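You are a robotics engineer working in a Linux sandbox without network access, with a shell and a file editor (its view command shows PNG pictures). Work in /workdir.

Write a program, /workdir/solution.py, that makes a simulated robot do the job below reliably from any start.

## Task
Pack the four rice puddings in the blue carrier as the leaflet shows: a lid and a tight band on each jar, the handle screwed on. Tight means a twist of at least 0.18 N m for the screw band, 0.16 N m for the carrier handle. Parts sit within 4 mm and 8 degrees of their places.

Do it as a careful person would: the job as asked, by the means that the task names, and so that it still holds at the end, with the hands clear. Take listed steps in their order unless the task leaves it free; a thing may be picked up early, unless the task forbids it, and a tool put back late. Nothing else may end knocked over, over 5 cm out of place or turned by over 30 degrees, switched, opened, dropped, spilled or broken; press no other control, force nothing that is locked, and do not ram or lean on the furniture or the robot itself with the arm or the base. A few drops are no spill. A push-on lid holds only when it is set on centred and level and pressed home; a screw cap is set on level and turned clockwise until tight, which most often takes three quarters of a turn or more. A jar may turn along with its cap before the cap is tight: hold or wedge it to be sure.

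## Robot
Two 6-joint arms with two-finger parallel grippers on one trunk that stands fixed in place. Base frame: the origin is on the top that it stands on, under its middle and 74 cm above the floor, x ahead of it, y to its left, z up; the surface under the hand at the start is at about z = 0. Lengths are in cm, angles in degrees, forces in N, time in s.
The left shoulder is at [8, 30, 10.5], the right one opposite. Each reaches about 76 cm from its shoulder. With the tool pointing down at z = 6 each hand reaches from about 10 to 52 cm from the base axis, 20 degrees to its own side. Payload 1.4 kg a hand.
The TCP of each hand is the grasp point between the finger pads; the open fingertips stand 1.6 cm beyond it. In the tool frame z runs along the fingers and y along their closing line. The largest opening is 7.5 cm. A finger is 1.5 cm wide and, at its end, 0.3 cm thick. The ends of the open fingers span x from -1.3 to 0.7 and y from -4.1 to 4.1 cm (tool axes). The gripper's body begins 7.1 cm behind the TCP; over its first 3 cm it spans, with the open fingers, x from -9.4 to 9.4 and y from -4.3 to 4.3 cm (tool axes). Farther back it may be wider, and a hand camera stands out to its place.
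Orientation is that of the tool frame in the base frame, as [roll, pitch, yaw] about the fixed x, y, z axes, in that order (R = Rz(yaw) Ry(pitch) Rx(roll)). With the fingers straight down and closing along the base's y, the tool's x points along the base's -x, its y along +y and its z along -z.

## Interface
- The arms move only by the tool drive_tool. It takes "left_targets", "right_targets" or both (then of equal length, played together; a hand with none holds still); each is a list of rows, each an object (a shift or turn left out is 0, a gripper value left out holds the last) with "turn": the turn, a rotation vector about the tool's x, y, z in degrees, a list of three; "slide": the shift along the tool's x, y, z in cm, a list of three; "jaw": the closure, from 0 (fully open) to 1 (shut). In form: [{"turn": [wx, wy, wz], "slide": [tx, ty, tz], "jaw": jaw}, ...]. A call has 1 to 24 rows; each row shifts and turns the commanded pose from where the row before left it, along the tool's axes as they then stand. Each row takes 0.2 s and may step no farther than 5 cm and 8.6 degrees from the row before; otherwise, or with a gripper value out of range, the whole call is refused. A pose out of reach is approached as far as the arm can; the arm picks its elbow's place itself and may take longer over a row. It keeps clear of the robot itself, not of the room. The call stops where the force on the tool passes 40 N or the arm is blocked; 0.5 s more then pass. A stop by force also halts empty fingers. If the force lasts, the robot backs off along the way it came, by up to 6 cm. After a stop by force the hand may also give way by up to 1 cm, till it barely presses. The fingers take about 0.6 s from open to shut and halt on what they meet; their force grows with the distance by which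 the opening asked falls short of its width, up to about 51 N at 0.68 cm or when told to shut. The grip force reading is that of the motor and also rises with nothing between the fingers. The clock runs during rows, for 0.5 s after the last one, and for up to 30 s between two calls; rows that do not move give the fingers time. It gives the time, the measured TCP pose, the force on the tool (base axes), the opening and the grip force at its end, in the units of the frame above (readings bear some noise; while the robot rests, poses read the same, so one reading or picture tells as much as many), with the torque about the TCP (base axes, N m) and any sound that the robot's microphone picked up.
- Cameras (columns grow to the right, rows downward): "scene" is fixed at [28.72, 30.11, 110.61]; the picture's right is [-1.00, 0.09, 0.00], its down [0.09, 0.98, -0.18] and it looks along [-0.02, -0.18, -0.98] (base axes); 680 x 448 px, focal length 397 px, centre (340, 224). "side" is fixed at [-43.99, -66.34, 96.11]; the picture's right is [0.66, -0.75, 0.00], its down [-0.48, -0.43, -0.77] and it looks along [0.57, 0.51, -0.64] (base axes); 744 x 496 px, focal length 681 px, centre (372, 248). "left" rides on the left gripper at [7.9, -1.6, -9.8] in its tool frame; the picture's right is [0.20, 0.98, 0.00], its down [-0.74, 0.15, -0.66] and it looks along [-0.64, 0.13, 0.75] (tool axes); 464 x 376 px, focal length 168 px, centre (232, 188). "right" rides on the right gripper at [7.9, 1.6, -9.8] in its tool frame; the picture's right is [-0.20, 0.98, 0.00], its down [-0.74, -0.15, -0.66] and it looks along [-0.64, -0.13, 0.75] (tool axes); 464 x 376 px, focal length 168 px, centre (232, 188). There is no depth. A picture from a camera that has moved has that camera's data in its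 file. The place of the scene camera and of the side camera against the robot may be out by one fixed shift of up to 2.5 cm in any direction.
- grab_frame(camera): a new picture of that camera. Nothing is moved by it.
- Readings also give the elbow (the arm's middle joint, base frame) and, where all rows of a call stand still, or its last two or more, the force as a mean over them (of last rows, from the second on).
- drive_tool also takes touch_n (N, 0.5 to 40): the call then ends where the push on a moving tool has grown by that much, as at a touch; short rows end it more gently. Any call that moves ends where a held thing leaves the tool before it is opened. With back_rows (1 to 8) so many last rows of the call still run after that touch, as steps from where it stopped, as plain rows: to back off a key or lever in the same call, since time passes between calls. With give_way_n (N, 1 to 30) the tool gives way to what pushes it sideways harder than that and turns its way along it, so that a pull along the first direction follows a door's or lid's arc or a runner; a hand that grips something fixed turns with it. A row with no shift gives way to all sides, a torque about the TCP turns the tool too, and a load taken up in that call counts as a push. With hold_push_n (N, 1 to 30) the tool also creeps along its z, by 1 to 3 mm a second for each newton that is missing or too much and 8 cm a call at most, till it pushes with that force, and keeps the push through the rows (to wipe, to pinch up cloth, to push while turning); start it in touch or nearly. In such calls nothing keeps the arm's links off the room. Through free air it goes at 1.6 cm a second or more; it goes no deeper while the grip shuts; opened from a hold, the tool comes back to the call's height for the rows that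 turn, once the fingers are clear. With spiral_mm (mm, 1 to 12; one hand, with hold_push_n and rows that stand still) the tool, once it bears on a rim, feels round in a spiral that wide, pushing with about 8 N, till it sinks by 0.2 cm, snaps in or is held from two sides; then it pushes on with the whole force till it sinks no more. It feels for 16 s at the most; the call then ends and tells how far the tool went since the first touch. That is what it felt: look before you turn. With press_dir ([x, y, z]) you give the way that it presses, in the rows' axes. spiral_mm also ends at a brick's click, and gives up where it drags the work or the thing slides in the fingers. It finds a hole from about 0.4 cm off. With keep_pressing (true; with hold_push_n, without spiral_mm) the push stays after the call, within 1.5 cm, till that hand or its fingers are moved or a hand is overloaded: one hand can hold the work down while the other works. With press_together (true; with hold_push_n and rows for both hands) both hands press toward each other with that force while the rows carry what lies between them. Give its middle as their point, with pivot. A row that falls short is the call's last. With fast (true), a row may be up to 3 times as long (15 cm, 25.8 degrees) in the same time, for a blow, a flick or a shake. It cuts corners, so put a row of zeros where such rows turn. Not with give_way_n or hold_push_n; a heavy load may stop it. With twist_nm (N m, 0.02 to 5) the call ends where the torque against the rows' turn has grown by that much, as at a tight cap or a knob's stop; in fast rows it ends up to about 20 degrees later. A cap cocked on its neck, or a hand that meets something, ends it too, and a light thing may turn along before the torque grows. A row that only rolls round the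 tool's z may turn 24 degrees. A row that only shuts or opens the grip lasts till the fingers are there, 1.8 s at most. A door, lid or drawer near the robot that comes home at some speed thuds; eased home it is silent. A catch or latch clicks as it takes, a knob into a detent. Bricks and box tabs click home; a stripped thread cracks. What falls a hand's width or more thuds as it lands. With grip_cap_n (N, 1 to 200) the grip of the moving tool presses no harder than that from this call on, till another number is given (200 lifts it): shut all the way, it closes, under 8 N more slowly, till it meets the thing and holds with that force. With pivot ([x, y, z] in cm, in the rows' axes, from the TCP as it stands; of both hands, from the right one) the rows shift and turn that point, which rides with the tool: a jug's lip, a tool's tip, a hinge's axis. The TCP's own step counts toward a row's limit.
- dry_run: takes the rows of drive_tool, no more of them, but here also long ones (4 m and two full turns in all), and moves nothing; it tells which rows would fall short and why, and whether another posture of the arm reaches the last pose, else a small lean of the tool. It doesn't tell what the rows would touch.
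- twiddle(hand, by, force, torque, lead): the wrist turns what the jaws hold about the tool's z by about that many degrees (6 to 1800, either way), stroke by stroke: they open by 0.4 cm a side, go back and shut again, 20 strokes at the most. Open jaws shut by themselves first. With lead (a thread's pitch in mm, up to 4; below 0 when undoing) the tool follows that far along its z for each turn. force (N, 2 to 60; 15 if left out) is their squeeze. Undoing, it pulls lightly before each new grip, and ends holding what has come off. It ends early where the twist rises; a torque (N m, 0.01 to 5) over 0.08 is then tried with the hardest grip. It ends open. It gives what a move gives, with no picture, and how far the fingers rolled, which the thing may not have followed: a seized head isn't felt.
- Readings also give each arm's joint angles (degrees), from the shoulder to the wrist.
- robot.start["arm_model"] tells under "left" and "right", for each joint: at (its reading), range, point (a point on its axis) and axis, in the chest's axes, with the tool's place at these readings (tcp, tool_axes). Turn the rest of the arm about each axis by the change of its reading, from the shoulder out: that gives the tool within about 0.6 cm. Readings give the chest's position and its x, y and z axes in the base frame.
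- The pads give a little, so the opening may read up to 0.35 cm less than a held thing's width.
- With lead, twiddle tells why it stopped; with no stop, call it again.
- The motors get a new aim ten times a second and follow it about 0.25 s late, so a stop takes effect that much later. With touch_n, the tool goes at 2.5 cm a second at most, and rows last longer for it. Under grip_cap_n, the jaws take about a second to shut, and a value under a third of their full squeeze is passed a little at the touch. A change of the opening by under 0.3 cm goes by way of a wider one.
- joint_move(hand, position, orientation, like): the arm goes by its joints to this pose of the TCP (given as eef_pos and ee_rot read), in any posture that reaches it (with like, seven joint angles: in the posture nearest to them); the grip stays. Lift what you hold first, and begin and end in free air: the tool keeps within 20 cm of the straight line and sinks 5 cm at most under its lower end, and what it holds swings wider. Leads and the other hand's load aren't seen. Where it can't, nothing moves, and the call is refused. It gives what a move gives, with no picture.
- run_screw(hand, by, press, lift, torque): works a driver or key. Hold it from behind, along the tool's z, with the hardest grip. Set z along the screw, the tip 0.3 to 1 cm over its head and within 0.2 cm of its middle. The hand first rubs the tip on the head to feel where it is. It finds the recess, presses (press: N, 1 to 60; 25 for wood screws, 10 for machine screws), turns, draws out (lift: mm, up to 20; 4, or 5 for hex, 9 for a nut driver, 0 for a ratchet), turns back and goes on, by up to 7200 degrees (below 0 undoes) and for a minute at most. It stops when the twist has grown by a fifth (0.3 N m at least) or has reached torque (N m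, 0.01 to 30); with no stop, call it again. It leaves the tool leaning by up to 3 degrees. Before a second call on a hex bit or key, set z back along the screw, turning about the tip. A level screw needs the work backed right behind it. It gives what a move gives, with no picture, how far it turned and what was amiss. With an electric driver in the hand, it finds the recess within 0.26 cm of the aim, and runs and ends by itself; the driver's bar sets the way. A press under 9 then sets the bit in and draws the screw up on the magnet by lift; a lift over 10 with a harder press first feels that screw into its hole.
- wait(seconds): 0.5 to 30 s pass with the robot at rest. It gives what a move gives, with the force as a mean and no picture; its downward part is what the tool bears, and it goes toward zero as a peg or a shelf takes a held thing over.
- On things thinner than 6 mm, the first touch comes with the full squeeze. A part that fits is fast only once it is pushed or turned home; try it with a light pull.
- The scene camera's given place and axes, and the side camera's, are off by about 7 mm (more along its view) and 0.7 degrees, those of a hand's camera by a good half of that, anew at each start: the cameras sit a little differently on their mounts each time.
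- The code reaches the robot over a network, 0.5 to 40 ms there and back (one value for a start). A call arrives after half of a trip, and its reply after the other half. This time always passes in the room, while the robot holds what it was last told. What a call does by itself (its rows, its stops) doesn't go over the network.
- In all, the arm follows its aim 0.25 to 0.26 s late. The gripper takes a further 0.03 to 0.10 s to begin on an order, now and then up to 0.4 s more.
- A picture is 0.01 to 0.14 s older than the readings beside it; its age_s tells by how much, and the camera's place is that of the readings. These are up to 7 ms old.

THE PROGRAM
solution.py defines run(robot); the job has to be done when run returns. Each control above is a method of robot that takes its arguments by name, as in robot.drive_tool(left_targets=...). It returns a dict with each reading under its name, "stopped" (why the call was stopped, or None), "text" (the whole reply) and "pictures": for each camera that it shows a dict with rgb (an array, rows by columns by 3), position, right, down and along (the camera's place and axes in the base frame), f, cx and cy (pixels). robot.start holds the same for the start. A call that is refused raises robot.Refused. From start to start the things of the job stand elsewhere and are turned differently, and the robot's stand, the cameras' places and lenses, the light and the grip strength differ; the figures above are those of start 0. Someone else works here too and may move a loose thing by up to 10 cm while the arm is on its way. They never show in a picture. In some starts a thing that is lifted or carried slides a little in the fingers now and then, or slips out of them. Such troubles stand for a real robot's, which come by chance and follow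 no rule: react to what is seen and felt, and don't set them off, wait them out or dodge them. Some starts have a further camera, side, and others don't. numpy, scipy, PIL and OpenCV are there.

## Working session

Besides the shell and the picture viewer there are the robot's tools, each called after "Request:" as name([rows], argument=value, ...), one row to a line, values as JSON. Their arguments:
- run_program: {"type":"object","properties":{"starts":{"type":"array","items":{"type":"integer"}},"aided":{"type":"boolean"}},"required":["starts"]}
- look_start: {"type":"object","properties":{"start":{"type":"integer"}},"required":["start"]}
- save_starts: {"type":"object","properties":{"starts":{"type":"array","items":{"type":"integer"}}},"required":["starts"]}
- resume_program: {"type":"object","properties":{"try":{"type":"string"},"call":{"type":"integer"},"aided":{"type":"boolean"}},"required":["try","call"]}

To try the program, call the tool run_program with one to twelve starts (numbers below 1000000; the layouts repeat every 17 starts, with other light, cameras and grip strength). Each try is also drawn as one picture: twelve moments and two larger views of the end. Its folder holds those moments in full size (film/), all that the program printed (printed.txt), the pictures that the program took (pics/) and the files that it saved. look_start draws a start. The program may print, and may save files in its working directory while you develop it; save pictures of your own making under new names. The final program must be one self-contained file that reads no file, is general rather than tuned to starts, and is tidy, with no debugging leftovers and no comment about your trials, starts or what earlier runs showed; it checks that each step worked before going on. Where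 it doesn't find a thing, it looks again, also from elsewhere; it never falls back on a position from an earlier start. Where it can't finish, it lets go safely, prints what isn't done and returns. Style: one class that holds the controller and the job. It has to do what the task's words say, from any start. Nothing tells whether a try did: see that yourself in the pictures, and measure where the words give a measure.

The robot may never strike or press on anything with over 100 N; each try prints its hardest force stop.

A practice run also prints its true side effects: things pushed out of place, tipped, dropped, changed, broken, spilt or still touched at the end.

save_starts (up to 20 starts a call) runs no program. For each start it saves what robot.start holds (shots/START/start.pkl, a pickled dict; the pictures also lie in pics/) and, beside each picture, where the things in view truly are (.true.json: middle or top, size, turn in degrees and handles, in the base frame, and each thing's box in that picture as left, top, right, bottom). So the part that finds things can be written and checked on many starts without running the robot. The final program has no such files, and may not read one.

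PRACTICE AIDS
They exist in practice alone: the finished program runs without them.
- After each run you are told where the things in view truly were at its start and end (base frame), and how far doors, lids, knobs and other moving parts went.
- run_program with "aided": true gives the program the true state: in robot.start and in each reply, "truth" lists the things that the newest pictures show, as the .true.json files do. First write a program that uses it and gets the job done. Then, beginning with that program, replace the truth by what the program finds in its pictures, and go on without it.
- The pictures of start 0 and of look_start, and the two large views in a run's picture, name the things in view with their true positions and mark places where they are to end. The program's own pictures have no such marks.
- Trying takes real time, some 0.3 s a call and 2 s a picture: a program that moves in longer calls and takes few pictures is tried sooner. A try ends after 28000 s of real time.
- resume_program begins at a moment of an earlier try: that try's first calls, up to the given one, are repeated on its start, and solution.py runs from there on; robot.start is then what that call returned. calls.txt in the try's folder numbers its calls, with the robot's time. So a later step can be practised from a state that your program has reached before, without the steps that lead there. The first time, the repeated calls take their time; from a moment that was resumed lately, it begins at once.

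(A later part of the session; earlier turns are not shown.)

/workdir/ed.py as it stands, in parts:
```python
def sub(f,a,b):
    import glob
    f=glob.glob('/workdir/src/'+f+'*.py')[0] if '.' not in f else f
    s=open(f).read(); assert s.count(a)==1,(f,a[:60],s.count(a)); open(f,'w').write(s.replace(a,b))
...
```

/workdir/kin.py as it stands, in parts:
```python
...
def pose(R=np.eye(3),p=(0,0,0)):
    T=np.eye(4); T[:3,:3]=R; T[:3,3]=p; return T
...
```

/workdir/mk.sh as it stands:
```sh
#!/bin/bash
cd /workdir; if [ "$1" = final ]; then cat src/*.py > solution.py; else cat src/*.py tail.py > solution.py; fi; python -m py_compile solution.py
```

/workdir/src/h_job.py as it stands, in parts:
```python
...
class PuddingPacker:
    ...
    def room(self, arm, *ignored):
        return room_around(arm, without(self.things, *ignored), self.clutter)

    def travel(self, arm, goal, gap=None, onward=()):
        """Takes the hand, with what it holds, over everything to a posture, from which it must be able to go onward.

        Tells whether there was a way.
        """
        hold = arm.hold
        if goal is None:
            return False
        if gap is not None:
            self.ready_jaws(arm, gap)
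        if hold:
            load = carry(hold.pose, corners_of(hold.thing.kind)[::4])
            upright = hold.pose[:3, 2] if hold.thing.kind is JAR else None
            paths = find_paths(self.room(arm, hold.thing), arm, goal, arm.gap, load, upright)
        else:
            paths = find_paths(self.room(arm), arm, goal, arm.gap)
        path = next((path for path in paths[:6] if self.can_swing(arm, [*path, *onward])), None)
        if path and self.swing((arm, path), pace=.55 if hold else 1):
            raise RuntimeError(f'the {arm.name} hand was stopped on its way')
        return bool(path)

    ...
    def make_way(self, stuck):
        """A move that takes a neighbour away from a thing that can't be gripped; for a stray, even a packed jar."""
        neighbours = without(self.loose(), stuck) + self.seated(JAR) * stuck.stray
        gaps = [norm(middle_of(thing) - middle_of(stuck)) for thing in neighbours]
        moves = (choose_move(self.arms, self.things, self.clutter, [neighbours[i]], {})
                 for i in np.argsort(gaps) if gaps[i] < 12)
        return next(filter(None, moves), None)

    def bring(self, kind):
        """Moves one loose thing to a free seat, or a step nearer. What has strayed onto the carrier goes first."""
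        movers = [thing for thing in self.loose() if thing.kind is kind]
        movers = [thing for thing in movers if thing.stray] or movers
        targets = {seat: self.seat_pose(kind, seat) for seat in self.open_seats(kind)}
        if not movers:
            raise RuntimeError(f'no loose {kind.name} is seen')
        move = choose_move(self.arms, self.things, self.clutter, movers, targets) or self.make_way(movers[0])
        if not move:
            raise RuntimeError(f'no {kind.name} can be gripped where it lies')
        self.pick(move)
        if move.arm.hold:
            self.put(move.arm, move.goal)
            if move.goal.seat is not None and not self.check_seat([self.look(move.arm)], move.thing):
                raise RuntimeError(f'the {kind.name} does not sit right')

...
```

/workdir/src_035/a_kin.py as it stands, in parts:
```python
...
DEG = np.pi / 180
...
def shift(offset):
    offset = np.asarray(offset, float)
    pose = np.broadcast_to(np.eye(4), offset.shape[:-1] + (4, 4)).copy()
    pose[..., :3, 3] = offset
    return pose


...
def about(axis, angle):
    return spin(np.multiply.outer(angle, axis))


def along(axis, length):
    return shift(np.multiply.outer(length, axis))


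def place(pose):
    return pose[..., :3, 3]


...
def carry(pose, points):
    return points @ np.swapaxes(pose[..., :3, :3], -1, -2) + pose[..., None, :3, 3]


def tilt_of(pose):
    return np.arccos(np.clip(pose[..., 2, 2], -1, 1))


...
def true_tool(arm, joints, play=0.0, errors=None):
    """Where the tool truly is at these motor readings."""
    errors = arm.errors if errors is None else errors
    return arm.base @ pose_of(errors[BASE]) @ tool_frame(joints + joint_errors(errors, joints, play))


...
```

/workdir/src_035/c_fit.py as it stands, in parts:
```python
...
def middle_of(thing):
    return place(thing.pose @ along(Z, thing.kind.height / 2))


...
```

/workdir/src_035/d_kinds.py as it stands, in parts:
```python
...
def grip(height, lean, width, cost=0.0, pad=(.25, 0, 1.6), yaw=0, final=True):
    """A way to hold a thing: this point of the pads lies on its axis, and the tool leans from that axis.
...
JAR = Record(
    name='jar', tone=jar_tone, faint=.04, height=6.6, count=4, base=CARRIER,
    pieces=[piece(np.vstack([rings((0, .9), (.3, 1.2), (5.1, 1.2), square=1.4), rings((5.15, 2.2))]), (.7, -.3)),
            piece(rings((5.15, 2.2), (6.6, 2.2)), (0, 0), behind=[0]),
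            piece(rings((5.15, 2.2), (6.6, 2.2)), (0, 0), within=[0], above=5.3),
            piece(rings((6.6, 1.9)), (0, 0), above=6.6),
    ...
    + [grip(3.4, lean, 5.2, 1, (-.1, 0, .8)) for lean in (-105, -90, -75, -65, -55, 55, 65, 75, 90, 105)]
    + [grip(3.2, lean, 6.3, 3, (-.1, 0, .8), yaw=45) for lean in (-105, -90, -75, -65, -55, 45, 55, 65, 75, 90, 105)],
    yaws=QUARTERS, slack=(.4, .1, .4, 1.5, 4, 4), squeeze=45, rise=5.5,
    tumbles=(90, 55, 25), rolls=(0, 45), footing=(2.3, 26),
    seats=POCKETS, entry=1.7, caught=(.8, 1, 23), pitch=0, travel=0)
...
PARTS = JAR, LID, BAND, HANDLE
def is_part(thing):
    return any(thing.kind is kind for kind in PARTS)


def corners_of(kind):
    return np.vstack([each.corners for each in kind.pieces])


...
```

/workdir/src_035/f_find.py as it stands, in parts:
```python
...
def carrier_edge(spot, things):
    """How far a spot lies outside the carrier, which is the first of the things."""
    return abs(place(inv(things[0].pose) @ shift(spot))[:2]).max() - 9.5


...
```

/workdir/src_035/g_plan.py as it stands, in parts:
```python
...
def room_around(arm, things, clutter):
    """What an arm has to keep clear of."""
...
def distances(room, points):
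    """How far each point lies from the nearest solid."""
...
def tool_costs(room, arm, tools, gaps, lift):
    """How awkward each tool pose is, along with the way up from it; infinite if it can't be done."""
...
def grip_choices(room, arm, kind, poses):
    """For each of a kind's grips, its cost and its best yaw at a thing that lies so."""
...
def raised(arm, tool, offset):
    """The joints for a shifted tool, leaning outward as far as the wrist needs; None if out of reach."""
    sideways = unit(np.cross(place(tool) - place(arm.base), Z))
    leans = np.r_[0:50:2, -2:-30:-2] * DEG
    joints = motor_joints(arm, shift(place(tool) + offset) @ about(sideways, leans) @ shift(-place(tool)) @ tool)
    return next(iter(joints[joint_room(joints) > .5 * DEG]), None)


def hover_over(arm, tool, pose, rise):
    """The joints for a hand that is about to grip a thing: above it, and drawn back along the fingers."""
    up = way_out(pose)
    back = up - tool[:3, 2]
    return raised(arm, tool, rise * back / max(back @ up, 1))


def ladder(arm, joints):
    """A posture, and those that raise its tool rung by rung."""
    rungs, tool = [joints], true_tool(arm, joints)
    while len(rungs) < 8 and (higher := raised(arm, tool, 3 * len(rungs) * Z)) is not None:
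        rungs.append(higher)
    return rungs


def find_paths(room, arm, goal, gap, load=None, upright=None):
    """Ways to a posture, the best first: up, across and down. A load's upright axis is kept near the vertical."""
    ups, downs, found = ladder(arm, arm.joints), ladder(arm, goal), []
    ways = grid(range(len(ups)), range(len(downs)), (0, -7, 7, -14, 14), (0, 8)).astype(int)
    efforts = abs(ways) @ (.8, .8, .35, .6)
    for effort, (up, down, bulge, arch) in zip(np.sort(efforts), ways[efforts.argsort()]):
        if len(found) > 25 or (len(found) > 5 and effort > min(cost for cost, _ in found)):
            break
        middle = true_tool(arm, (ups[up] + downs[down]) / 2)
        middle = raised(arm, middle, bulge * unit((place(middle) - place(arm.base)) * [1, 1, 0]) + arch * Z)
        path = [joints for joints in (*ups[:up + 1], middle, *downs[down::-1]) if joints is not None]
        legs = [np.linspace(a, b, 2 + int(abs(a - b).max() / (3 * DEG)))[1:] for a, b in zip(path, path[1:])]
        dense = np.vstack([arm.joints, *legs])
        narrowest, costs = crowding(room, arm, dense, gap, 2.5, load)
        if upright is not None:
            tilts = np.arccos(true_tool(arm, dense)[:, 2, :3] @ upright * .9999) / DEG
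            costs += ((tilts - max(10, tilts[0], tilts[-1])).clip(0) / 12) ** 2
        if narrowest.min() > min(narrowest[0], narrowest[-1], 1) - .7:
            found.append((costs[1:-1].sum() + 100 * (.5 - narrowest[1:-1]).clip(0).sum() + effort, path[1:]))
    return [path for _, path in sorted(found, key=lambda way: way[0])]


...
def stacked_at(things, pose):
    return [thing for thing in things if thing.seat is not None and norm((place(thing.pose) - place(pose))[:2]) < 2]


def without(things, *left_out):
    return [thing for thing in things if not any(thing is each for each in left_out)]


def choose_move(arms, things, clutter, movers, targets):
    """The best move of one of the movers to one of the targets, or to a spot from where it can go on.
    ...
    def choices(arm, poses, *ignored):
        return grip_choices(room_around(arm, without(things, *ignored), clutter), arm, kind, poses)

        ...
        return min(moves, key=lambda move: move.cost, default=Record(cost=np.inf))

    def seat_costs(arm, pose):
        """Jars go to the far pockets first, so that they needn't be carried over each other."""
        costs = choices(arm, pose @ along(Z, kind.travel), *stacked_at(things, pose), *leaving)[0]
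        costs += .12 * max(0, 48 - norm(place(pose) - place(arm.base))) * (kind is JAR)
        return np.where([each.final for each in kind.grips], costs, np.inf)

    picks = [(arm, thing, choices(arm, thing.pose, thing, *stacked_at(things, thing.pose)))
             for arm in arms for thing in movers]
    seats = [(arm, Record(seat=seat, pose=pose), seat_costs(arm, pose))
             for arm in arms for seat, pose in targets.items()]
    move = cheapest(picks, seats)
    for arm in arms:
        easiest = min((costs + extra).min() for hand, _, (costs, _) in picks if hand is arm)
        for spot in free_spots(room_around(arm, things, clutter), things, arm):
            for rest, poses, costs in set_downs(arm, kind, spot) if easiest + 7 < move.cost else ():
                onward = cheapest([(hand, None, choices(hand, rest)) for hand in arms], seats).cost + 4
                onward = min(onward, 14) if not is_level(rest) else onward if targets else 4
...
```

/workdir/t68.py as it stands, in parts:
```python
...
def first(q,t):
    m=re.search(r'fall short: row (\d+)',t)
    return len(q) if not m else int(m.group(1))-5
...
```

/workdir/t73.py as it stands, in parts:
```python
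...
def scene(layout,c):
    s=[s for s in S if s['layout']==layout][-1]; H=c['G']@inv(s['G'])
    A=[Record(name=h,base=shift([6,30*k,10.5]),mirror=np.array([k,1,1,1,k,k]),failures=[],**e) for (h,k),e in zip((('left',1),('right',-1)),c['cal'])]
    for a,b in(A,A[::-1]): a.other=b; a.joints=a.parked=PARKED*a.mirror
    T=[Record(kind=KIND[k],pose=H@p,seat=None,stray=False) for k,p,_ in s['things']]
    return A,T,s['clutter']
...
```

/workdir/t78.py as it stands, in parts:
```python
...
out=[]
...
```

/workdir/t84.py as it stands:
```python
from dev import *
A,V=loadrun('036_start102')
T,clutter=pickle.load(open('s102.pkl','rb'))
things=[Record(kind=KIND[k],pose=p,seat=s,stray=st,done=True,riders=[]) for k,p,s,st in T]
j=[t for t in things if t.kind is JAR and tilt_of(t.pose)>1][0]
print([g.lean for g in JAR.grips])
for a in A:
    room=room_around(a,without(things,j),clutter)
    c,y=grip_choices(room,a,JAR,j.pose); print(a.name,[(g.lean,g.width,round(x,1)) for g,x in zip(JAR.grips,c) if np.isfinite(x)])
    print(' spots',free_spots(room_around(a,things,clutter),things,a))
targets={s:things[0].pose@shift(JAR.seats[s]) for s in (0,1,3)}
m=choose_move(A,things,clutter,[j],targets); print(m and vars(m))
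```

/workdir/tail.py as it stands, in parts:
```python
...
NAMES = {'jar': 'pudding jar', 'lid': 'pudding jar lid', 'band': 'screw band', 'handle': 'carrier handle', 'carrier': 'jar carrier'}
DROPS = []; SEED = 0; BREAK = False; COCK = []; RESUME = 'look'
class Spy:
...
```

```bash
cd /workdir && cat > t85.py <<'E'
import sys
from t73 import *
import t73
def run(layout,c,kinds):
    A,T,cl=scene(layout,c); out=[]
    for kind in PARTS:
        for n in range(kind.count):
            movers=[t for t in T if t.kind is kind and t.seat is None]
            targets={s:T[0].pose@shift(kind.seats[s]) for s in set(range(kind.count))-{t.seat for t in T if t.kind is kind}}
            if kind.name not in kinds:
                s=min(targets); movers[0].seat=s; movers[0].pose=targets[s]; continue
            for _ in range(3):
                m=choose_move(A,T,cl,movers,targets)
                if not m: out.append('X'); break
                a,th=m.arm,m.thing; pl=th.pose@about(Z,m.yaw)@m.grip.pose; a.joints=hover_over(a,pl,th.pose,3); held=inv(m.grip.pose)
                turns=along(Z,kind.travel*(m.goal.seat is not None))@about(Z,kind.yaws)
                costs=tool_costs(room_around(a,without(T,th,*stacked_at(T,m.goal.pose)),cl),a,m.goal.pose@turns@inv(held),m.grip.opening,2*Z)
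                entry=.7 if m.goal.seat is None else kind.entry
                g=raised(a,m.goal.pose@turns[costs.argmin()]@inv(held),(entry+min(1.2+kind.height/4,2.8))*Z)
                load=carry(held,corners_of(kind)[::4]); t0=time.time()
                P=find_paths(room_around(a,without(T,th),cl),a,g,m.grip.width,load,held[:3,2] if kind is JAR else None)
                if P:
                    p=[a.joints,*P[0]]; Q=np.vstack([np.linspace(x,y,12) for x,y in zip(p,p[1:])]); TT=true_tool(a,Q); L=carry(TT,load)
                    others=[t for t in without(T,th,*stacked_at(T,m.goal.pose)) if is_part(t)]
                    R=room_around(a,others,cl); R.poses,R.sizes=R.poses[1:],R.sizes[1:]
                    s=next((s for s in np.arange(0,6,.25) if distances(R,L-s*Z).min()<0),6)
                    out.append('%s%.1f/%.0f/%.0f'%(kind.name[0],s,np.degrees(np.arccos((TT@held)[:,2,2].clip(-1,1))).max(),TT[:,2,3].max()))
                else: out.append('nopath')
                a.joints=a.parked; th.seat=m.goal.seat; th.pose=m.goal.pose if th.seat is not None else m.goal.rest
                if th.seat is not None: break
    return out
for l in eval(sys.argv[3]):
    t=time.time(); print(l,*run(l,[s for s in S if s['layout']==l][-1],sys.argv[2].split(',')),'%.0fs'%(time.time()-t),flush=True)
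E
(python t85.py src_035 jar "range(0,9)" > o1.txt 2>&1 & python t85.py src_035 jar "range(9,17)" > o2.txt 2>&1; wait); cat o1.txt o2.txt
```

```text
0 j3.0/0/16 j3.0/1/19 j6.0/0/10 j3.5/0/19 3s
1 j6.0/0/10 j6.0/18/10 j6.0/13/13 j6.0/17/13 2s
2 j6.0/17/10 j6.0/1/10 j6.0/4/10 j6.0/2/10 3s
3 j6.0/2/10 j6.0/19/10 j6.0/0/10 j3.2/0/19 3s
4 j6.0/3/13 j6.0/5/10 j6.0/1/10 j6.0/0/10 2s
5 j6.0/3/10 j6.0/0/12 j4.8/0/16 j6.0/16/15 2s
6 j6.0/1/14 j6.0/4/13 j6.0/13/10 j2.8/5/16 2s
7 j6.0/2/10 j6.0/2/10 j2.0/0/16 j6.0/11/10 3s
8 j3.5/0/16 j6.0/4/13 j3.2/0/16 j6.0/13/8 j6.0/2/16 8s
9 j6.0/2/10 j6.0/0/14 j3.5/4/19 j6.0/2/10 3s
10 j6.0/1/10 j6.0/0/13 j6.0/0/10 j6.0/6/10 3s
11 j6.0/1/10 j6.0/0/12 j6.0/17/10 j2.2/11/15 3s
12 j6.0/14/17 j6.0/0/10 j3.2/0/16 j6.0/4/13 3s
13 j6.0/12/11 j6.0/0/10 j6.0/5/10 j2.2/17/14 j2.5/4/16 3s
14 j6.0/14/11 j6.0/2/12 j6.0/12/13 j2.8/14/16 2s
15 j2.5/0/14 j6.0/0/10 j2.8/1/10 j4.0/27/15 3s
16 j3.2/1/17 j3.2/1/16 j6.0/0/10 j6.0/13/10 3s
```

```bash
cd /workdir && cat ed.py && python - <<'E'
from ed import *
sub('g','''def find_paths(room, arm, goal, gap, load=None, upright=None):
    """Ways to a posture, the best first: up, across and down. A load's upright axis is kept near the vertical."""
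    ups, downs, found = ladder(arm, arm.joints), ladder(arm, goal), []
''','''def jar_risks(room, poses):
    """A cost for each pose on a jar's way: for its tilt, and for what it would strike if it slid in the fingers."""
    tilts = np.arccos(poses[:, 2, 2] * .9999) / DEG
    sunk = np.maximum(carry(poses, corners_of(JAR)[::4]) - 4 * Z, [-np.inf, -np.inf, 6])
    striking = (1 - distances(room, sunk).min(1) / 2).clip(0, 1.5)
    return ((tilts - max(10, tilts[0], tilts[-1])).clip(0) / 12) ** 2 + 3 * striking ** 2


def find_paths(room, arm, goal, gap, hold=None):
    """Ways to a posture, the best first: up, across and down."""
    ups, downs, found = ladder(arm, arm.joints), ladder(arm, goal), []
    load = carry(hold.pose, corners_of(hold.thing.kind)[::4]) if hold else None
''')
sub('g','''        if upright is not None:
            tilts = np.arccos(true_tool(arm, dense)[:, 2, :3] @ upright * .9999) / DEG
            costs += ((tilts - max(10, tilts[0], tilts[-1])).clip(0) / 12) ** 2
''','''        if hold and hold.thing.kind is JAR:
            costs += jar_risks(room, true_tool(arm, dense) @ hold.pose)
''')
sub('h','''        if hold:
            load = carry(hold.pose, corners_of(hold.thing.kind)[::4])
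            upright = hold.pose[:3, 2] if hold.thing.kind is JAR else None
            paths = find_paths(self.room(arm, hold.thing), arm, goal, arm.gap, load, upright)
        else:
            paths = find_paths(self.room(arm), arm, goal, arm.gap)
''','''        paths = find_paths(self.room(arm, hold and hold.thing), arm, goal, arm.gap, hold)
''')
E
sed -i 's/m.grip.width,load,held\[:3,2\] if kind is JAR else None)/m.grip.width,Record(thing=th,pose=held))/' t85.py
(python t85.py src jar "range(0,9)" > o1.txt 2>&1 & python t85.py src jar "range(9,17)" > o2.txt 2>&1; wait); cat o1.txt o2.txt; grep -n "def carrier_edge" -A8 src/*.py;  grep -n "def board_edge" -A10 src/*.py
```

```text
def sub(f,a,b):
    import glob
    f=glob.glob('/workdir/src/'+f+'*.py')[0] if '.' not in f else f
    s=open(f).read(); assert s.count(a)==1,(f,a[:60],s.count(a)); open(f,'w').write(s.replace(a,b))
def fun(f,name,text):
    "replace a whole def (module level or method)"
    import glob,re
    f=glob.glob('/workdir/src/'+f+'*.py')[0]; s=open(f).read()
    m=re.search(r'^( *)def '+name+r'\(.*\n(?:\1 +.*\n|\n(?=\n*\1 +\S))*',s,re.M); assert m,name
    open(f,'w').write(s[:m.start()]+text.strip('\n')+'\n'*bool(text)+s[m.end():])
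0 j6.0/0/20 j6.0/1/25 j6.0/0/10 j6.0/0/25 4s
1 j6.0/0/10 j6.0/18/10 j6.0/13/13 j6.0/17/13 3s
2 j6.0/17/10 j6.0/1/10 j6.0/4/10 j6.0/2/10 3s
3 j6.0/2/10 j6.0/19/10 j6.0/0/10 j5.2/4/22 2s
4 j6.0/3/13 j6.0/5/10 j6.0/1/10 j6.0/0/10 3s
5 j6.0/3/10 j6.0/0/12 j6.0/0/11 j6.0/16/15 3s
6 j6.0/1/17 j6.0/4/13 j6.0/13/10 j6.0/12/22 4s
7 j6.0/2/10 j6.0/2/10 j6.0/0/22 j6.0/11/10 3s
8 j6.0/0/19 j6.0/4/13 j6.0/0/19 j6.0/13/8 j6.0/10/22 11s
9 j6.0/2/10 j6.0/0/10 j6.0/8/22 j6.0/2/10 3s
10 j6.0/1/10 j6.0/0/13 j6.0/0/10 j6.0/6/10 3s
11 j6.0/1/10 j6.0/0/12 j6.0/17/10 j6.0/11/19 3s
12 j6.0/14/17 j6.0/0/10 j6.0/0/19 j6.0/4/13 2s
13 j6.0/12/11 j6.0/0/10 j6.0/5/10 j6.0/17/23 j6.0/4/25 6s
14 j6.0/14/11 j6.0/2/12 j6.0/12/10 j6.0/16/22 4s
15 j6.0/0/10 j6.0/0/10 j2.8/1/10 j6.0/27/19 3s
16 j6.0/1/23 j6.0/1/22 j6.0/0/10 j6.0/13/10 4s
src/f_find.py:76:def carrier_edge(spot, things):
src/f_find.py-77-    """How far a spot lies outside the carrier, which is the first of the things."""
src/f_find.py-78-    return abs(place(inv(things[0].pose) @ shift(spot))[:2]).max() - 9.5
src/f_find.py-79-
src/f_find.py-80-
src/f_find.py-81-def floor_at(spot, things):
src/f_find.py-82-    """The height of the table, the board or the carrier's deck at a spot."""
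src/f_find.py-83-    return DECK if carrier_edge(spot, things) < 0 else 1.0 * (board_edge(spot, things)[0] < 0)
src/f_find.py-84-
src/f_find.py:51:def board_edge(spot, things):
src/f_find.py-52-    """How far a spot lies outside the nearest board, and the way that leads off that board."""
src/f_find.py-53-    edges = [(np.inf, X)]
src/f_find.py-54-    for board in (thing for thing in things if thing.kind is BOARD):
src/f_find.py-55-        local = place(inv(board.pose) @ shift(spot))[:2]
src/f_find.py-56-        side = (abs(local) - (14, 13)).argmax()
src/f_find.py-57-        edges.append(((abs(local) - (14, 13)).max(), np.sign(local[side]) * board.pose[:3, side]))
src/f_find.py-58-    return min(edges, key=lambda edge: edge[0])
src/f_find.py-59-
src/f_find.py-60-
src/f_find.py-61-def rests(kind, spot, things):
```

```bash
cd /workdir; grep -l -i "broken\|spilt" runs/*/printed.txt runs/*/log.txt 2>/dev/null | head; sed -n 75,112p runs/035_start102/calls.txt | cut -c1-260
```

```text
75 85.3 s drive_tool
76 85.3 s grab_frame
77 87.4 s drive_tool
78 87.5 s grab_frame
79 91.0 s drive_tool
80 91.0 s grab_frame
81 107.8 s dry_run
82 109.5 s drive_tool
83 109.5 s grab_frame
84 109.7 s dry_run
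85 112.7 s drive_tool
86 113.6 s drive_tool
87 115.1 s drive_tool
88 116.9 s drive_tool
89 117.1 s dry_run
90 122.5 s drive_tool
91 124.2 s drive_tool
92 124.2 s grab_frame
93 124.9 s dry_run
94 127.0 s drive_tool
95 127.0 s grab_frame
96 129.0 s drive_tool
97 129.9 s drive_tool
98 130.8 s drive_tool
99 131.8 s drive_tool
100 133.1 s drive_tool
101 134.2 s drive_tool
102 135.5 s drive_tool
103 136.6 s drive_tool
104 138.3 s drive_tool
105 138.4 s grab_frame
106 138.9 s dry_run
107 141.7 s drive_tool
108 141.7 s grab_frame
109 143.4 s drive_tool
110 143.4 s dry_run
111 145.2 s drive_tool
112 148.9 s drive_tool
```

```bash
cd /workdir && python - <<'E'
from ed import *
sub('g','''[::4]) - 4 * Z,''','''[::4]) - 3 * Z,''')
sub('g','''    def seat_costs(arm, pose):
        """Jars go to the far pockets first, so that they needn't be carried over each other."""
''','''    def pick_choices(arm, thing):
        """The jars nearest to the carrier go first, so that the others needn't be carried over them."""
        costs, yaws = choices(arm, thing.pose, thing, *stacked_at(things, thing.pose))
        edges = [carrier_edge(middle_of(each), things) for each in (thing, *movers)]
        return costs + .2 * (edges[0] - min(edges)) * (kind is JAR), yaws

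    def seat_costs(arm, pose):
        """For the same reason, jars go to the far pockets first."""
''')
sub('g','''    picks = [(arm, thing, choices(arm, thing.pose, thing, *stacked_at(things, thing.pose)))
             for arm in arms for thing in movers]
''','''    picks = [(arm, thing, pick_choices(arm, thing)) for arm in arms for thing in movers]
''')
E
sed -i "s|out.append('%s%.1f/%.0f/%.0f'%(kind.name\[0\],s,|out.append('%s%.1f/%.0f/%.0f'%('c%.0f:'%m.cost,s,|" t85.py
(python t85.py src jar "range(0,9)" > o1.txt 2>&1 & python t85.py src jar "range(9,17)" > o2.txt 2>&1; wait); cat o1.txt o2.txt
```

```text
0 c2:6.0/1/10 c2:6.0/0/22 c3:6.0/1/10 c3:5.2/0/19 4s
1 c2:6.0/13/13 c1:5.8/19/19 c3:6.0/17/15 c2:6.0/6/10 3s
2 c1:6.0/2/10 c1:6.0/2/11 c2:6.0/4/10 c2:6.0/17/10 3s
3 c1:6.0/19/10 c1:6.0/2/10 c1:6.0/0/10 c1:5.2/4/22 3s
4 c1:6.0/3/13 c2:6.0/5/10 c2:6.0/3/11 c3:6.0/1/10 3s
5 c2:6.0/3/10 c3:6.0/0/12 c5:6.0/0/19 c7:6.0/16/15 3s
6 c0:6.0/4/10 c1:6.0/5/10 c1:6.0/1/16 c2:5.2/13/18 3s
7 c1:6.0/2/10 c3:6.0/11/11 c2:6.0/0/22 c3:6.0/3/19 3s
8 c3:6.0/4/10 c3:6.0/4/13 c7:5.8/3/22 c12:6.0/13/8 c4:6.0/2/19 9s
9 c1:6.0/2/10 c2:6.0/2/10 c1:5.2/8/22 c2:6.0/0/19 4s
10 c0:6.0/1/10 c1:6.0/0/16 c1:6.0/4/10 c2:6.0/0/16 3s
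11 c1:6.0/1/10 c1:6.0/0/12 c2:6.0/11/14 c1:4.5/17/19 3s
12 c1:6.0/2/11 c1:6.0/0/10 c1:6.0/0/19 c2:6.0/14/19 3s
13 c0:6.0/12/11 c1:6.0/0/11 c1:6.0/5/10 c7:5.5/17/18 c2:5.5/4/19 5s
14 c0:6.0/14/11 c1:6.0/2/12 c1:6.0/14/19 c4:6.0/12/19 3s
15 c1:6.0/0/10 c3:2.8/1/10 c2:6.0/0/10 c4:6.0/27/17 3s
16 c3:6.0/0/10 c4:6.0/13/12 c2:6.0/3/10 c3:4.5/1/19 3s
```

```bash
cd /workdir && python - <<'E'
from ed import *
sub('g','''    def pick_choices(arm, thing):
        """The jars nearest to the carrier go first, so that the others needn't be carried over them."""
        costs, yaws = choices(arm, thing.pose, thing, *stacked_at(things, thing.pose))
        edges = [carrier_edge(middle_of(each), things) for each in (thing, *movers)]
        return costs + .2 * (edges[0] - min(edges)) * (kind is JAR), yaws

    def seat_costs(arm, pose):
        """For the same reason, jars go to the far pockets first."""
''','''    def seat_costs(arm, pose):
        """Jars go to the far pockets first, so that they needn't be carried over each other."""
''')
sub('g','''    picks = [(arm, thing, pick_choices(arm, thing)) for arm in arms for thing in movers]
''','''    picks = [(arm, thing, choices(arm, thing.pose, thing, *stacked_at(things, thing.pose)))
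             for arm in arms for thing in movers]
''')
E
(python t85.py src jar "range(0,9)" > o1.txt 2>&1 & python t85.py src jar "range(9,17)" > o2.txt 2>&1; wait); cat o1.txt o2.txt
cat >> t84.py <<'E'
extra=[grip(h,lean,5.2,4,(-.1,0,d),final=False) for d in (1.5,2.1) for h in (1.6,2.9) for lean in (-115,-105,-90,-75,-65,65,75,90,105,115)]
tag=[(d,h,lean) for d in (1.5,2.1) for h in (1.6,2.9) for lean in (-115,-105,-90,-75,-65,65,75,90,105,115)]
n=len(JAR.grips); JAR.grips+=extra
for a in A:
    room=room_around(a,without(things,j),clutter)
    c,y=grip_choices(room,a,JAR,j.pose); print(a.name,[(g,round(float(x),1)) for g,x in zip(tag,c[n:]) if np.isfinite(x)])
m=choose_move(A,things,clutter,[j],targets); print(m and (m.cost,m.arm.name,m.grip.lean,m.goal.seat,place(m.goal.pose),tilt_of(m.goal.pose)/DEG))
E
python t84.py | tail -4
```

```text
0 c2:4.8/0/17 c2:5.0/1/22 c3:6.0/0/10 c3:5.5/0/22 4s
1 c1:6.0/0/10 c2:6.0/18/10 c2:6.0/13/13 c3:6.0/17/13 3s
2 c1:6.0/17/10 c1:6.0/1/10 c2:6.0/4/10 c2:6.0/2/10 3s
3 c1:6.0/2/10 c1:6.0/19/10 c1:6.0/0/10 c1:5.2/4/22 3s
4 c1:6.0/3/13 c2:6.0/5/10 c2:6.0/1/10 c3:6.0/0/10 3s
5 c1:6.0/3/10 c1:6.0/0/12 c2:6.0/0/19 c7:6.0/16/15 3s
6 c0:6.0/1/17 c1:6.0/4/13 c1:6.0/13/10 c2:5.5/8/19 3s
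7 c1:6.0/2/10 c2:6.0/2/10 c2:6.0/0/22 c4:6.0/11/10 3s
8 c3:5.0/0/17 c3:6.0/4/13 c3:5.0/6/25 c12:6.0/13/8 c4:6.0/2/19 10s
9 c1:6.0/2/10 c1:6.0/0/17 c1:5.2/8/22 c3:6.0/2/10 4s
10 c0:6.0/1/10 c1:6.0/0/16 c1:6.0/0/10 c2:6.0/6/10 3s
11 c1:6.0/1/10 c1:6.0/0/12 c1:6.0/17/10 c3:4.8/11/17 3s
12 c1:6.0/14/17 c1:6.0/0/10 c1:6.0/0/19 c2:6.0/4/13 4s
13 c0:6.0/12/11 c1:6.0/0/10 c1:6.0/5/10 c7:5.5/17/18 c2:5.5/4/19 5s
14 c0:6.0/14/11 c1:6.0/2/12 c1:6.0/12/10 c4:6.0/16/22 3s
15 c1:6.0/0/10 c1:6.0/0/10 c3:2.8/1/10 c4:6.0/27/17 3s
16 c1:5.2/1/20 c2:5.8/1/19 c2:6.0/0/10 c5:6.0/13/10 3s
None
left [((2.1, 1.6, -105), 1.2), ((2.1, 1.6, -90), 2.0), ((2.1, 1.6, 90), 0.9), ((2.1, 1.6, 105), 0.6), ((2.1, 1.6, 115), 0.6)]
right []
(np.float64(19.581141938925107), 'left', -105, None, array([21.46, 42.26,  3.59]), np.float64(89.99999999999999))
```

```bash
cd /workdir && python - <<'E'
from ed import *
sub('d','''45, 55, 65, 75, 90, 105)],
''','''45, 55, 65, 75, 90, 105)]
    + [grip(height, lean, 5.2, 5, (-.1, 0, 2.1), final=False) for height in (1.6, 3.2) for lean in (-102, -80, 80, 102)],
''')
sub('h','''        movers = [thing for thing in movers if thing.stray] or movers
''','''        first = [thing for thing in movers if thing.stray] or movers
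''')
sub('h','''        move = choose_move(self.arms, self.things, self.clutter, movers, targets) or self.make_way(movers[0])
''','''        move = (choose_move(self.arms, self.things, self.clutter, first, targets) or self.make_way(first[0])
                or choose_move(self.arms, self.things, self.clutter, movers, targets))
''')
sub('tail.py',"RESUME = 'look'","RESUME = True")
E
./mk.sh; awk 'length>120' src/*.py; python t84.py | sed -n '2p;6p'
```

```text
    + [grip(height, lean, 5.2, 5, (-.1, 0, 2.1), final=False) for height in (1.6, 3.2) for lean in (-102, -80, 80, 102)],
left [(-102, 5.2, np.float64(1.3)), (102, 5.2, np.float64(0.7))]
{'cost': np.float64(20.67615118637671), 'arm': namespace(name='left', base=array([[ 1. ,  0. ,  0. ,  6. ],
```

Request:
resume_program(try="035_start102", call=111, aided=true)

```text
start 102: the program ran to its end; ended at 1132 s after 600 calls; force stops 0; side effects: none; picture: runs/037_start102/film.png
truly, at the start (base frame, cm): jar carrier middle [30.3, 11.9, 2.0], turned 25.0 degrees; pudding jar middle [21.5, 51.1, 4.3], turned 44.0 degrees; pudding jar lid middle [45.8, -11.0, 2.1], turned 97.0 degrees; pudding jar middle [41.8, 41.2, 4.3], turned 89.0 degrees; pudding jar lid middle [43.7, -23.9, 2.1], turned 23.0 degrees; pudding jar middle [32.7, 53.4, 4.3], turned 130.0 degrees; pudding jar lid middle [48.0, 9.4, 1.1], turned 31.0 degrees; pudding jar middle [38.8, 31.4, 4.3], turned 103.0 degrees; pudding jar lid middle [20.6, -6.1, 1.8], turned -106.0 degrees; screw band middle [35.2, -6.1, 1.8], turned 111.0 degrees; screw band middle [53.9, -14.0, 0.8], turned -3.0 degrees; screw band middle [29.4, -23.3, 1.8], turned -87.0 degrees; screw band middle [16.1, -20.0, 0.8], turned 177.0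 degrees; carrier handle middle [36.1, -38.2, 1.7], turned 2.0 degrees; pudding board middle [33.4, 43.4, 0.5], turned -112.0 degrees; lid board middle [35.5, -16.0, 1.0], turned -90.0 degrees
truly, at the end (base frame, cm): jar carrier middle [30.3, 11.8, 2.0], turned 25.0 degrees; pudding jar middle [28.0, 5.8, 4.3], turned -64.0 degrees; pudding jar lid middle [28.0, 5.7, 8.1], turned 125.0 degrees; pudding jar middle [32.6, 17.9, 4.3], turned 23.0 degrees; pudding jar lid middle [24.2, 14.2, 8.1], turned 79.0 degrees; pudding jar middle [36.4, 9.6, 4.3], turned 24.0 degrees; pudding jar lid middle [36.3, 9.7, 8.1], turned 31.0 degrees; pudding jar middle [24.2, 14.2, 4.3], turned -157.0 degrees; screw band middle [28.0, 5.8, 7.4], turned 54.0 degrees; screw band middle [36.4, 9.6, 7.4], turned -77.0 degrees; screw band middle [24.2, 14.2, 7.4], turned 175.0 degrees; screw band middle [32.6, 17.9, 7.4], turned -171.0 degrees; carrier handle middle [30.3, 11.8, 8.9], turned -177.0 degrees; napkin middle [34.4, -48.1, 2.0], its own corners [[37.2, -40.1, 0.1], [42.2, -48.4, 0.1], [32.9, -59.1, 0.1], [26.0, -52.5, 0.1]], 26% lying open; pudding board middle [33.4, 43.4, 0.5], turned -112.0 degrees; daisy pitcher middle [22.5, -59.8, 6.0], turned -90.0 degrees
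Looking again: there is no way to set the jar down as it is held.
real 988 cpu 110
```

```bash
cd /workdir && head -90 runs/037_start102/log.txt | cut -c1-220
```

```text
 242 #82 STOCK bo(34,-16 t0 0.84) bo(31,44 t0 0.75) ha(34,-32 t88 0.72) ja(19,51 t0 0.75) ja(36,28 t100 0.68) ja(42,38 t0 0.68) li(46,10 t0 0.88) li(19,-6 t28 0.85) li(44,-11 t0 0.83) li(42,-24 t0 0.80) ba(33,-6 t0 0.85)
 242 #82 PICK jar left lean 80 cost 18.8 [36.29 27.9   3.5 ] t100 seat None [ 25.22 -15.09   2.01] t26 [-25.  19.  14.  58.  20.  52.]
 276 #85   measure jar 0.76 n116 [-0.03  0.08  0.01] tilt 99.6 TRUE d[ 0.17 -0.27  0.15] z3.1 tilt 102 yaw -112.0
 281 #88   grip 5.17 42.2 [ 0.05 -0.18  0.06]
 290 #93   hold 0.53 n96 [ 0.03  0.   -0.22] [ 0.1  2.6 -0.2] gap 5.17 tilt 30.6 TRUE d[-0.35 -0.1   0.36] z7.7 tilt 30 yaw 157.0
 292 #94     low cmd 1.60 [-0.1   0.43  0.95] F [0.3, 0.3, -1.8]
 294 #95     low cmd 1.10 [-0.03  0.3   0.76] F [0.4, 1.3, -1.0]
 294 #96     low cmd 0.76 [0.12 0.14 0.54] F [-0.4, 0.0, -1.6]
 295 #97     low cmd 0.54 [0.07 0.07 0.59] F [0.1, -0.3, -0.5]
 297 #98     low cmd -0.45 [ 0.12 -0.1  -0.28] F [0.0, 1.0, 0.0]
 297 #98   lower True
 300 #100 PICK jar right lean 28 cost 0.6 [ 25. -15.   1.] t0 seat 1 [22.17 14.4   1.  ] t0 [ 33. -21.  49.  33.  14. -32.]
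 308 #105   measure jar 0.66 n265 [ 0.19 -0.45  0.03] tilt 0.1 TRUE d[-0.3  -0.18 -0.03] z4.3 tilt 0 yaw 155.0
 312 #108   grip 5.18 45.5 [-0.03 -0.01  0.06]
 318 #112   hold 0.82 n251 [-0.2   0.02  0.14] [0.  0.1 0.6] gap 5.18 tilt 1.4 TRUE d[-0.01 -0.05  0.1 ] z8.6 tilt 2 yaw -155.0
 318 #112   carrier 0.80 n370 [-0.07  0.05 -0.03] -0.2 [([30.3, 11.9, 2.0], 25.0)]
 320 #113     low cmd 2.60 [ 0.22 -0.21  2.22] F [4.3, 7.0, 0.2]
 321 #114     low cmd 2.10 [ 0.11 -0.12  1.71] F [3.0, 5.5, -0.6]
 322 #115     low cmd 1.71 [ 0.09 -0.07  1.34] F [1.8, 2.0, -1.7]
 323 #116     low cmd 1.00 [ 0.1  -0.03  1.  ] F [0.8, 1.5, -2.5]
 324 #117     low cmd 0.40 [ 0.1  -0.03  0.62] F [0.9, 1.2, -1.7]
 326 #118     low cmd -0.45 [ 0.09 -0.01  0.  ] F [0.7, 0.9, -0.9]
 326 #118   lower True
 328 #121   measure jar 0.72 n265 [ 0.07 -0.01 -0.01] tilt 0.1 TRUE d[ 0.04 -0.01  0.01] z4.3 tilt 0 yaw -156.0
 328 #121 PICK jar left lean 20 cost 2.2 [19.32 51.33  1.03] t0 seat 0 [25.94  6.11  1.  ] t0 [ 58. -11.  40.  37.  -5.  15.]
 335 #126   measure jar 0.68 n274 [ 0.1   0.03 -0.  ] tilt 0.1 TRUE d[ 0.17  0.03 -0.03] z4.3 tilt 0 yaw 44.0
 341 #130   grip 5.18 45.7 [-0.21 -0.34 -0.64]
 342 #131 SETBACK RuntimeError('there is no way to set the jar down as it is held')
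 344 #134   hold 0.72 n245 [0.33 0.07 0.75] [ 0.5 -0.6 -0.3] gap 5.18 tilt 0.0 TRUE d[ 0.21  0.04 -0.1 ] z7.6 tilt 0 yaw 43.0
 346 #135     low cmd 1.60 [-0.23 -0.11  1.52] F [-0.2, 0.1, -0.4]
 347 #136     low cmd 1.10 [-0.1  -0.06  0.94] F [-0.4, 1.9, -0.5]
 349 #137     low cmd -0.45 [-0.07 -0.02  0.06] F [-0.5, -0.3, 4.5]
 349 #137   lower True
 387 #175   carrier 0.77 n3411 [ 0.05 -0.04  0.01] 0.1 [([30.3, 11.9, 2.0], 25.0)]
 387 #175 STOCK bo(31,44 t0 0.82) bo(34,-16 t0 0.80) ha(34,-32 t85 0.69) ja(22,45 t0 0.75) ja(42,38 t0 0.67) li(46,10 t0 0.88) li(44,-11 t0 0.82) li(19,-6 t27 0.82) li(42,-24 t0 0.82) ba(14,-20 t0 0.85) ba(33,-6 t0 0.84)
 387 #175   measure jar 0.73 n930 [ 0.08 -0.03 -0.03] tilt 0.1 TRUE d[0.03 0.01 0.03] z4.3 tilt 0 yaw -156.0
 387 #175   measure jar 0.70 n1020 [-0.01 -0.09  0.1 ] tilt 0.1 TRUE d[-0.01 -0.08 -0.1 ] z4.3 tilt 0 yaw 25.0
 387 #175 PICK jar left lean 20 cost 2.1 [21.88 45.03  1.01] t0 seat 0 [26.    6.06  1.  ] t0 [ 42. -19.  46.  39.  -0.   1.]
 410 #178   measure jar 0.68 n272 [ 0.1  -0.01 -0.  ] tilt 0.1 TRUE d[ 0.19  0.07 -0.01] z4.3 tilt 0 yaw 43.0
 414 #181   grip 5.15 46.2 [ 0.01 -0.03 -0.07]
 423 #186   hold 0.77 n277 [-0.09  0.04  0.12] [ 0.1  0.  -0.2] gap 5.15 tilt 1.2 TRUE d[-0.13 -0.15  0.04] z8.5 tilt 1 yaw -65.0
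 423 #186   carrier 0.65 n599 [ 0.13  0.03 -0.04] -0.2 [([30.3, 11.9, 2.0], 25.0)]
 425 #187     low cmd 2.60 [0.08 0.37 2.48] F [-0.1, -0.4, -1.7]
 426 #188     low cmd 2.10 [0.1  0.17 1.99] F [0.7, -1.1, -1.4]
 427 #189     low cmd 1.99 [0.07 0.14 1.98] F [0.0, 0.2, -1.4]
 428 #190     low cmd 1.98 [0.03 0.11 1.81] F [-0.1, 0.7, -0.9]
 429 #191     low cmd 1.00 [0.07 0.05 1.16] F [0.0, -0.4, -1.3]
 430 #192     low cmd 0.40 [0.06 0.01 0.51] F [0.3, 0.9, -1.7]
 432 #193     low cmd -0.45 [ 0.06  0.03 -0.06] F [0.5, 0.5, 2.8]
 432 #193   lower True
 435 #196   measure jar 0.69 n277 [ 0.02  0.04 -0.05] tilt 0.2 TRUE d[-0.   -0.13  0.05] z4.3 tilt 0 yaw -66.0
 435 #196 PICK jar left lean 20 cost 2.8 [42.24 37.84  0.98] t0 seat 3 [30.66 18.29  1.  ] t0 [ 10.  16.  12.  41.  11. -34.]
 439 #199   measure jar 0.69 n271 [-0.13 -0.1  -0.02] tilt 0.0 TRUE d[ 0.34 -0.02  0.04] z4.3 tilt 0 yaw 136.0
 445 #204   grip 5.24 44.8 [ 0.06 -0.1  -0.05]
 453 #209   hold 0.70 n287 [ 0.09  0.05 -0.01] [0.4 0.1 1.5] gap 5.24 tilt 1.3 TRUE d[ 0.19 -0.14  0.06] z8.3 tilt 1 yaw 28.0
 453 #209   carrier 0.70 n519 [-0.06 -0.04  0.01] 0.4 [([30.3, 11.9, 2.0], 25.0)]
 455 #210     low cmd 2.60 [-0.27  0.28  2.49] F [0.6, -0.3, -1.6]
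 456 #211     low cmd 2.10 [-0.06  0.1   2.05] F [0.6, 0.6, -0.5]
 457 #212     low cmd 2.05 [-0.07  0.11  2.05] F [0.5, 1.0, -1.4]
 458 #213     low cmd 2.05 [0.02 0.07 1.93] F [0.8, 0.6, -0.9]
 460 #214     low cmd 1.00 [-0.04  0.06  1.08] F [-1.2, 0.1, -1.9]
 461 #215     low cmd 0.40 [-0.05  0.06  0.41] F [0.3, -0.2, -1.4]
 462 #216     low cmd -0.45 [-0.02  0.05 -0.02] F [-0.7, -0.3, 3.1]
 462 #216   lower True
 465 #219   measure jar 0.69 n270 [-0.03  0.06 -0.05] tilt 0.2 TRUE d[ 0.1  -0.17  0.05] z4.3 tilt 0 yaw 26.0
 465 #219 PICK lid right lean 18 cost 0.0 [ 43.98 -10.63   1.  ] t0 seat 0 [26.09  6.04  7.  ] t0 [28. 27. -1. 40. -1. -3.]
 473 #225   measure lid 0.86 n90 [-0.09 -0.02 -0.  ] tilt 0.0 TRUE d[-0.17 -0.13  0.01] z2.1 tilt 0 yaw 97.0
 478 #229   grip 1.29 16.0 [ 0.04 -0.08 -0.03]
 483 #233   hold 0.85 n59 [-0.03  0.03  0.03] [ 0.1 -0.8 -0.1] gap 1.29 tilt 0.4 TRUE d[-0.04 -0.06 -0.11] z9.9 tilt 1 yaw 121.0
 483 #233   carrier 0.72 n625 [ 0.06  0.01 -0.  ] -0.1 [([30.3, 11.9, 2.0], 25.0)]
 484 #234     low cmd 1.50 [ 0.06 -0.08  1.51] F [0.5, 0.4, 1.0]
 485 #235     low cmd 1.00 [ 0.06 -0.08  0.99] F [0.0, 1.9, 0.3]
 487 #236     low cmd -0.45 [ 0.12 -0.05  0.04] F [3.3, 5.8, 4.0]
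 487 #236   lower True
 487 #237   hold 0.81 n59 [-0.02  0.03  0.06] [ 0.1 -0.5 -0.1] gap 1.29 tilt 0.1 TRUE d[-0.   -0.06 -0.07] z8.1 tilt 0 yaw 121.0
 490 #240   measure lid 0.82 n93 [0.09 0.04 0.07] tilt 0.0 TRUE d[ 0.03 -0.13 -0.07] z8.1 tilt 0 yaw 121.0
 490 #240 PICK lid left lean 18 cost 0.0 [45.98  9.79  0.02] t0 seat 2 [34.49  9.93  7.  ] t0 [-27.  34. -10.  43.  -3.   8.]
 498 #246   measure lid 0.82 n88 [-0.06  0.17 -0.03] tilt 0.0 TRUE d[ 0.05 -0.35  0.01] z1.1 tilt 0 yaw 31.0
 505 #251   grip 1.26 16.3 [-0.05  0.02  0.02]
 508 #255   hold 0.83 n60 [ 0.07  0.01 -0.15] [ 0.1 -0.3  0. ] gap 1.26 tilt 0.4 TRUE d[-0.03 -0.23  0.04] z10.1 tilt 1 yaw 31.0
 508 #255   carrier 0.63 n617 [ 0.    0.05 -0.03] 0.7 [([30.3, 11.9, 2.0], 25.0)]
 510 #256     low cmd 1.50 [-0.02  0.06  1.39] F [1.9, -2.1, 1.3]
 511 #257     low cmd 1.00 [0.08 0.06 0.96] F [0.2, 0.2, -0.2]
 513 #258     low cmd -0.45 [0.12 0.04 0.47] F [0.2, -1.1, 3.9]
 523 #260     stir [ 0.22 -0.08  0.44] F [0.1, 0.2, 4.7]
 523 #260   lower False
 523 #261   hold 0.83 n60 [ 0.02  0.02 -0.15] [ 0.1 -0.2 -0.1] gap 1.26 tilt 1.5 TRUE d[ 0.25 -0.    0.15] z8.7 tilt 1 yaw 31.0
 526 #265   hold 0.82 n59 [ 0.01  0.02 -0.13] [0.2 1.  0. ] gap 1.26 tilt 0.6 TRUE d[0.15 0.03 0.04] z10.8 tilt 1 yaw 32.0
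 526 #265   carrier 0.63 n573 [-0.11 -0.11 -0.03] -0.2 [([30.3, 11.9, 2.0], 25.0)]
 527 #266     low cmd 1.50 [0.13 0.16 1.4 ] F [1.1, -0.6, 0.8]
```

View /workdir/runs/037_start102/film.png

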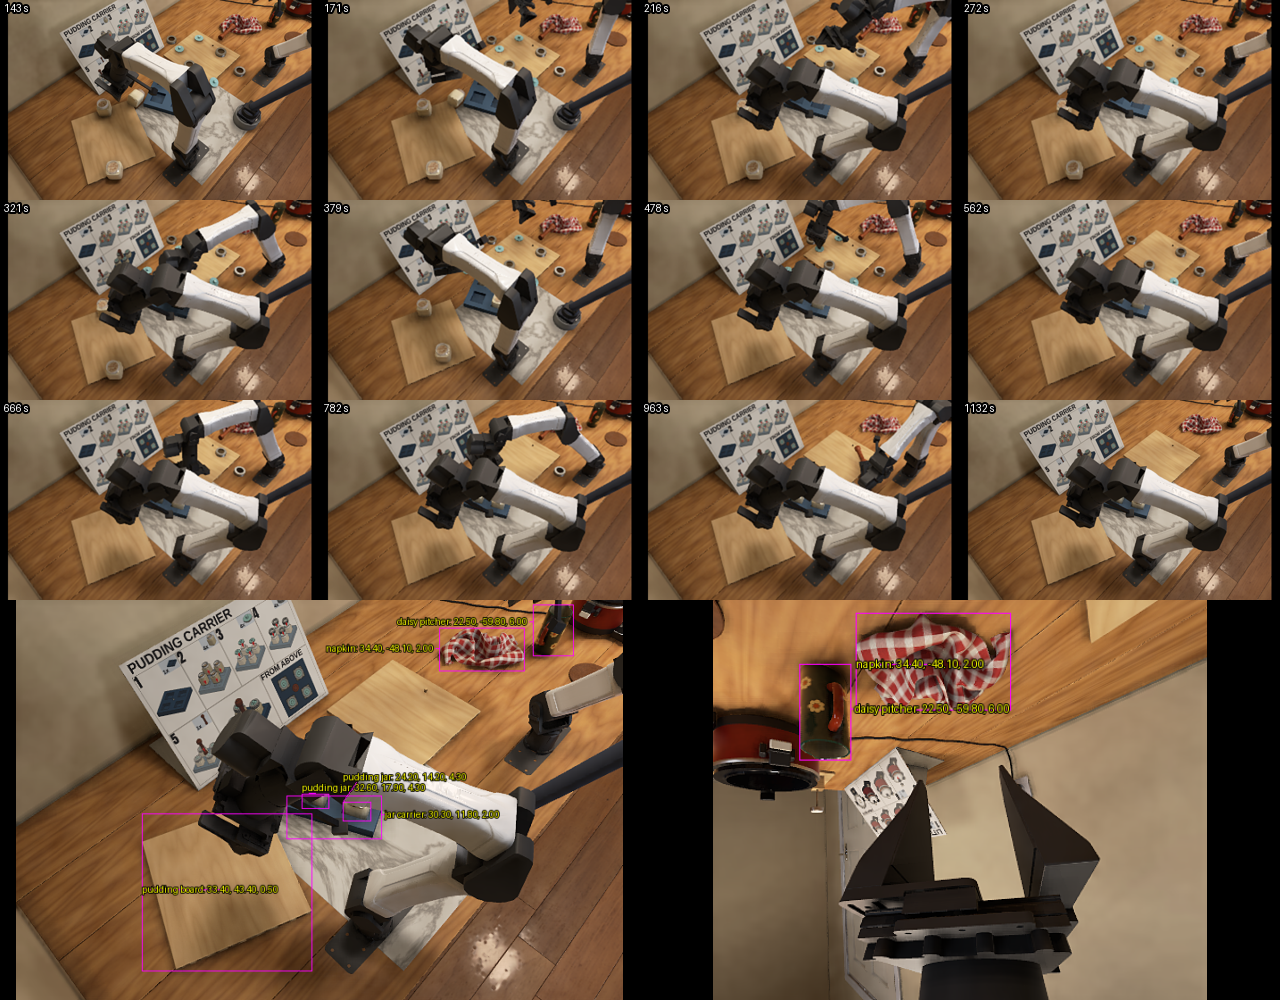

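```bash
cd /workdir && python - <<'E'
from ed import *
sub('d','''    + [grip(height, lean, 5.2, 5, (-.1, 0, 2.1), final=False) for height in (1.6, 3.2) for lean in (-102, -80, 80, 102)],
''','''    + [grip(height, lean, 5.2, 5, (-.1, 0, 2.1), final=False)
       for height in (1.6, 3.2) for lean in (-102, -80, 80, 102)],
''')
sub('tail.py',"RESUME = True","RESUME = False")
E
./mk.sh final; awk 'length>120' solution.py; cat t80.py; cat t81.py; python t80.py 035; python t80.py 037
```

```text
import glob,cv2,numpy as np,sys
I=[]
for d in sorted(glob.glob(f'runs/{sys.argv[1]}_*')):
    im=cv2.imread(sorted(glob.glob(d+'/pics/*.png'))[-1])[::-1,::-1].copy(); im=(255*np.clip(im/np.percentile(im,98),0,1)**.8).astype(np.uint8)
    cv2.putText(im,d[9:],(5,20),0,.7,(0,255,255),2); I.append(im)
while len(I)%4: I.append(I[0]*0)
cv2.imwrite(f'v/ends{sys.argv[1]}.png',np.vstack([np.hstack(I[i:i+4]) for i in range(0,len(I),4)]))
import glob,cv2,numpy as np,sys
I=[]
for a in sys.argv[2:]:
    r,ns=a.split(':')
    for n in ns.split(','):
        im=cv2.imread(glob.glob(f'runs/{r}/pics/{int(n):03d}_*.png')[0])[::-1,::-1].copy(); im=(255*np.clip(im/np.percentile(im,98),0,1)**.8).astype(np.uint8)
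        cv2.putText(im,r[9:]+' #'+n,(5,20),0,.7,(0,255,255),2); I.append(im)
while len(I)%4: I.append(I[0]*0)
cv2.imwrite(f'v/{sys.argv[1]}.png',np.vstack([np.hstack(I[i:i+4]) for i in range(0,len(I),4)]))
```

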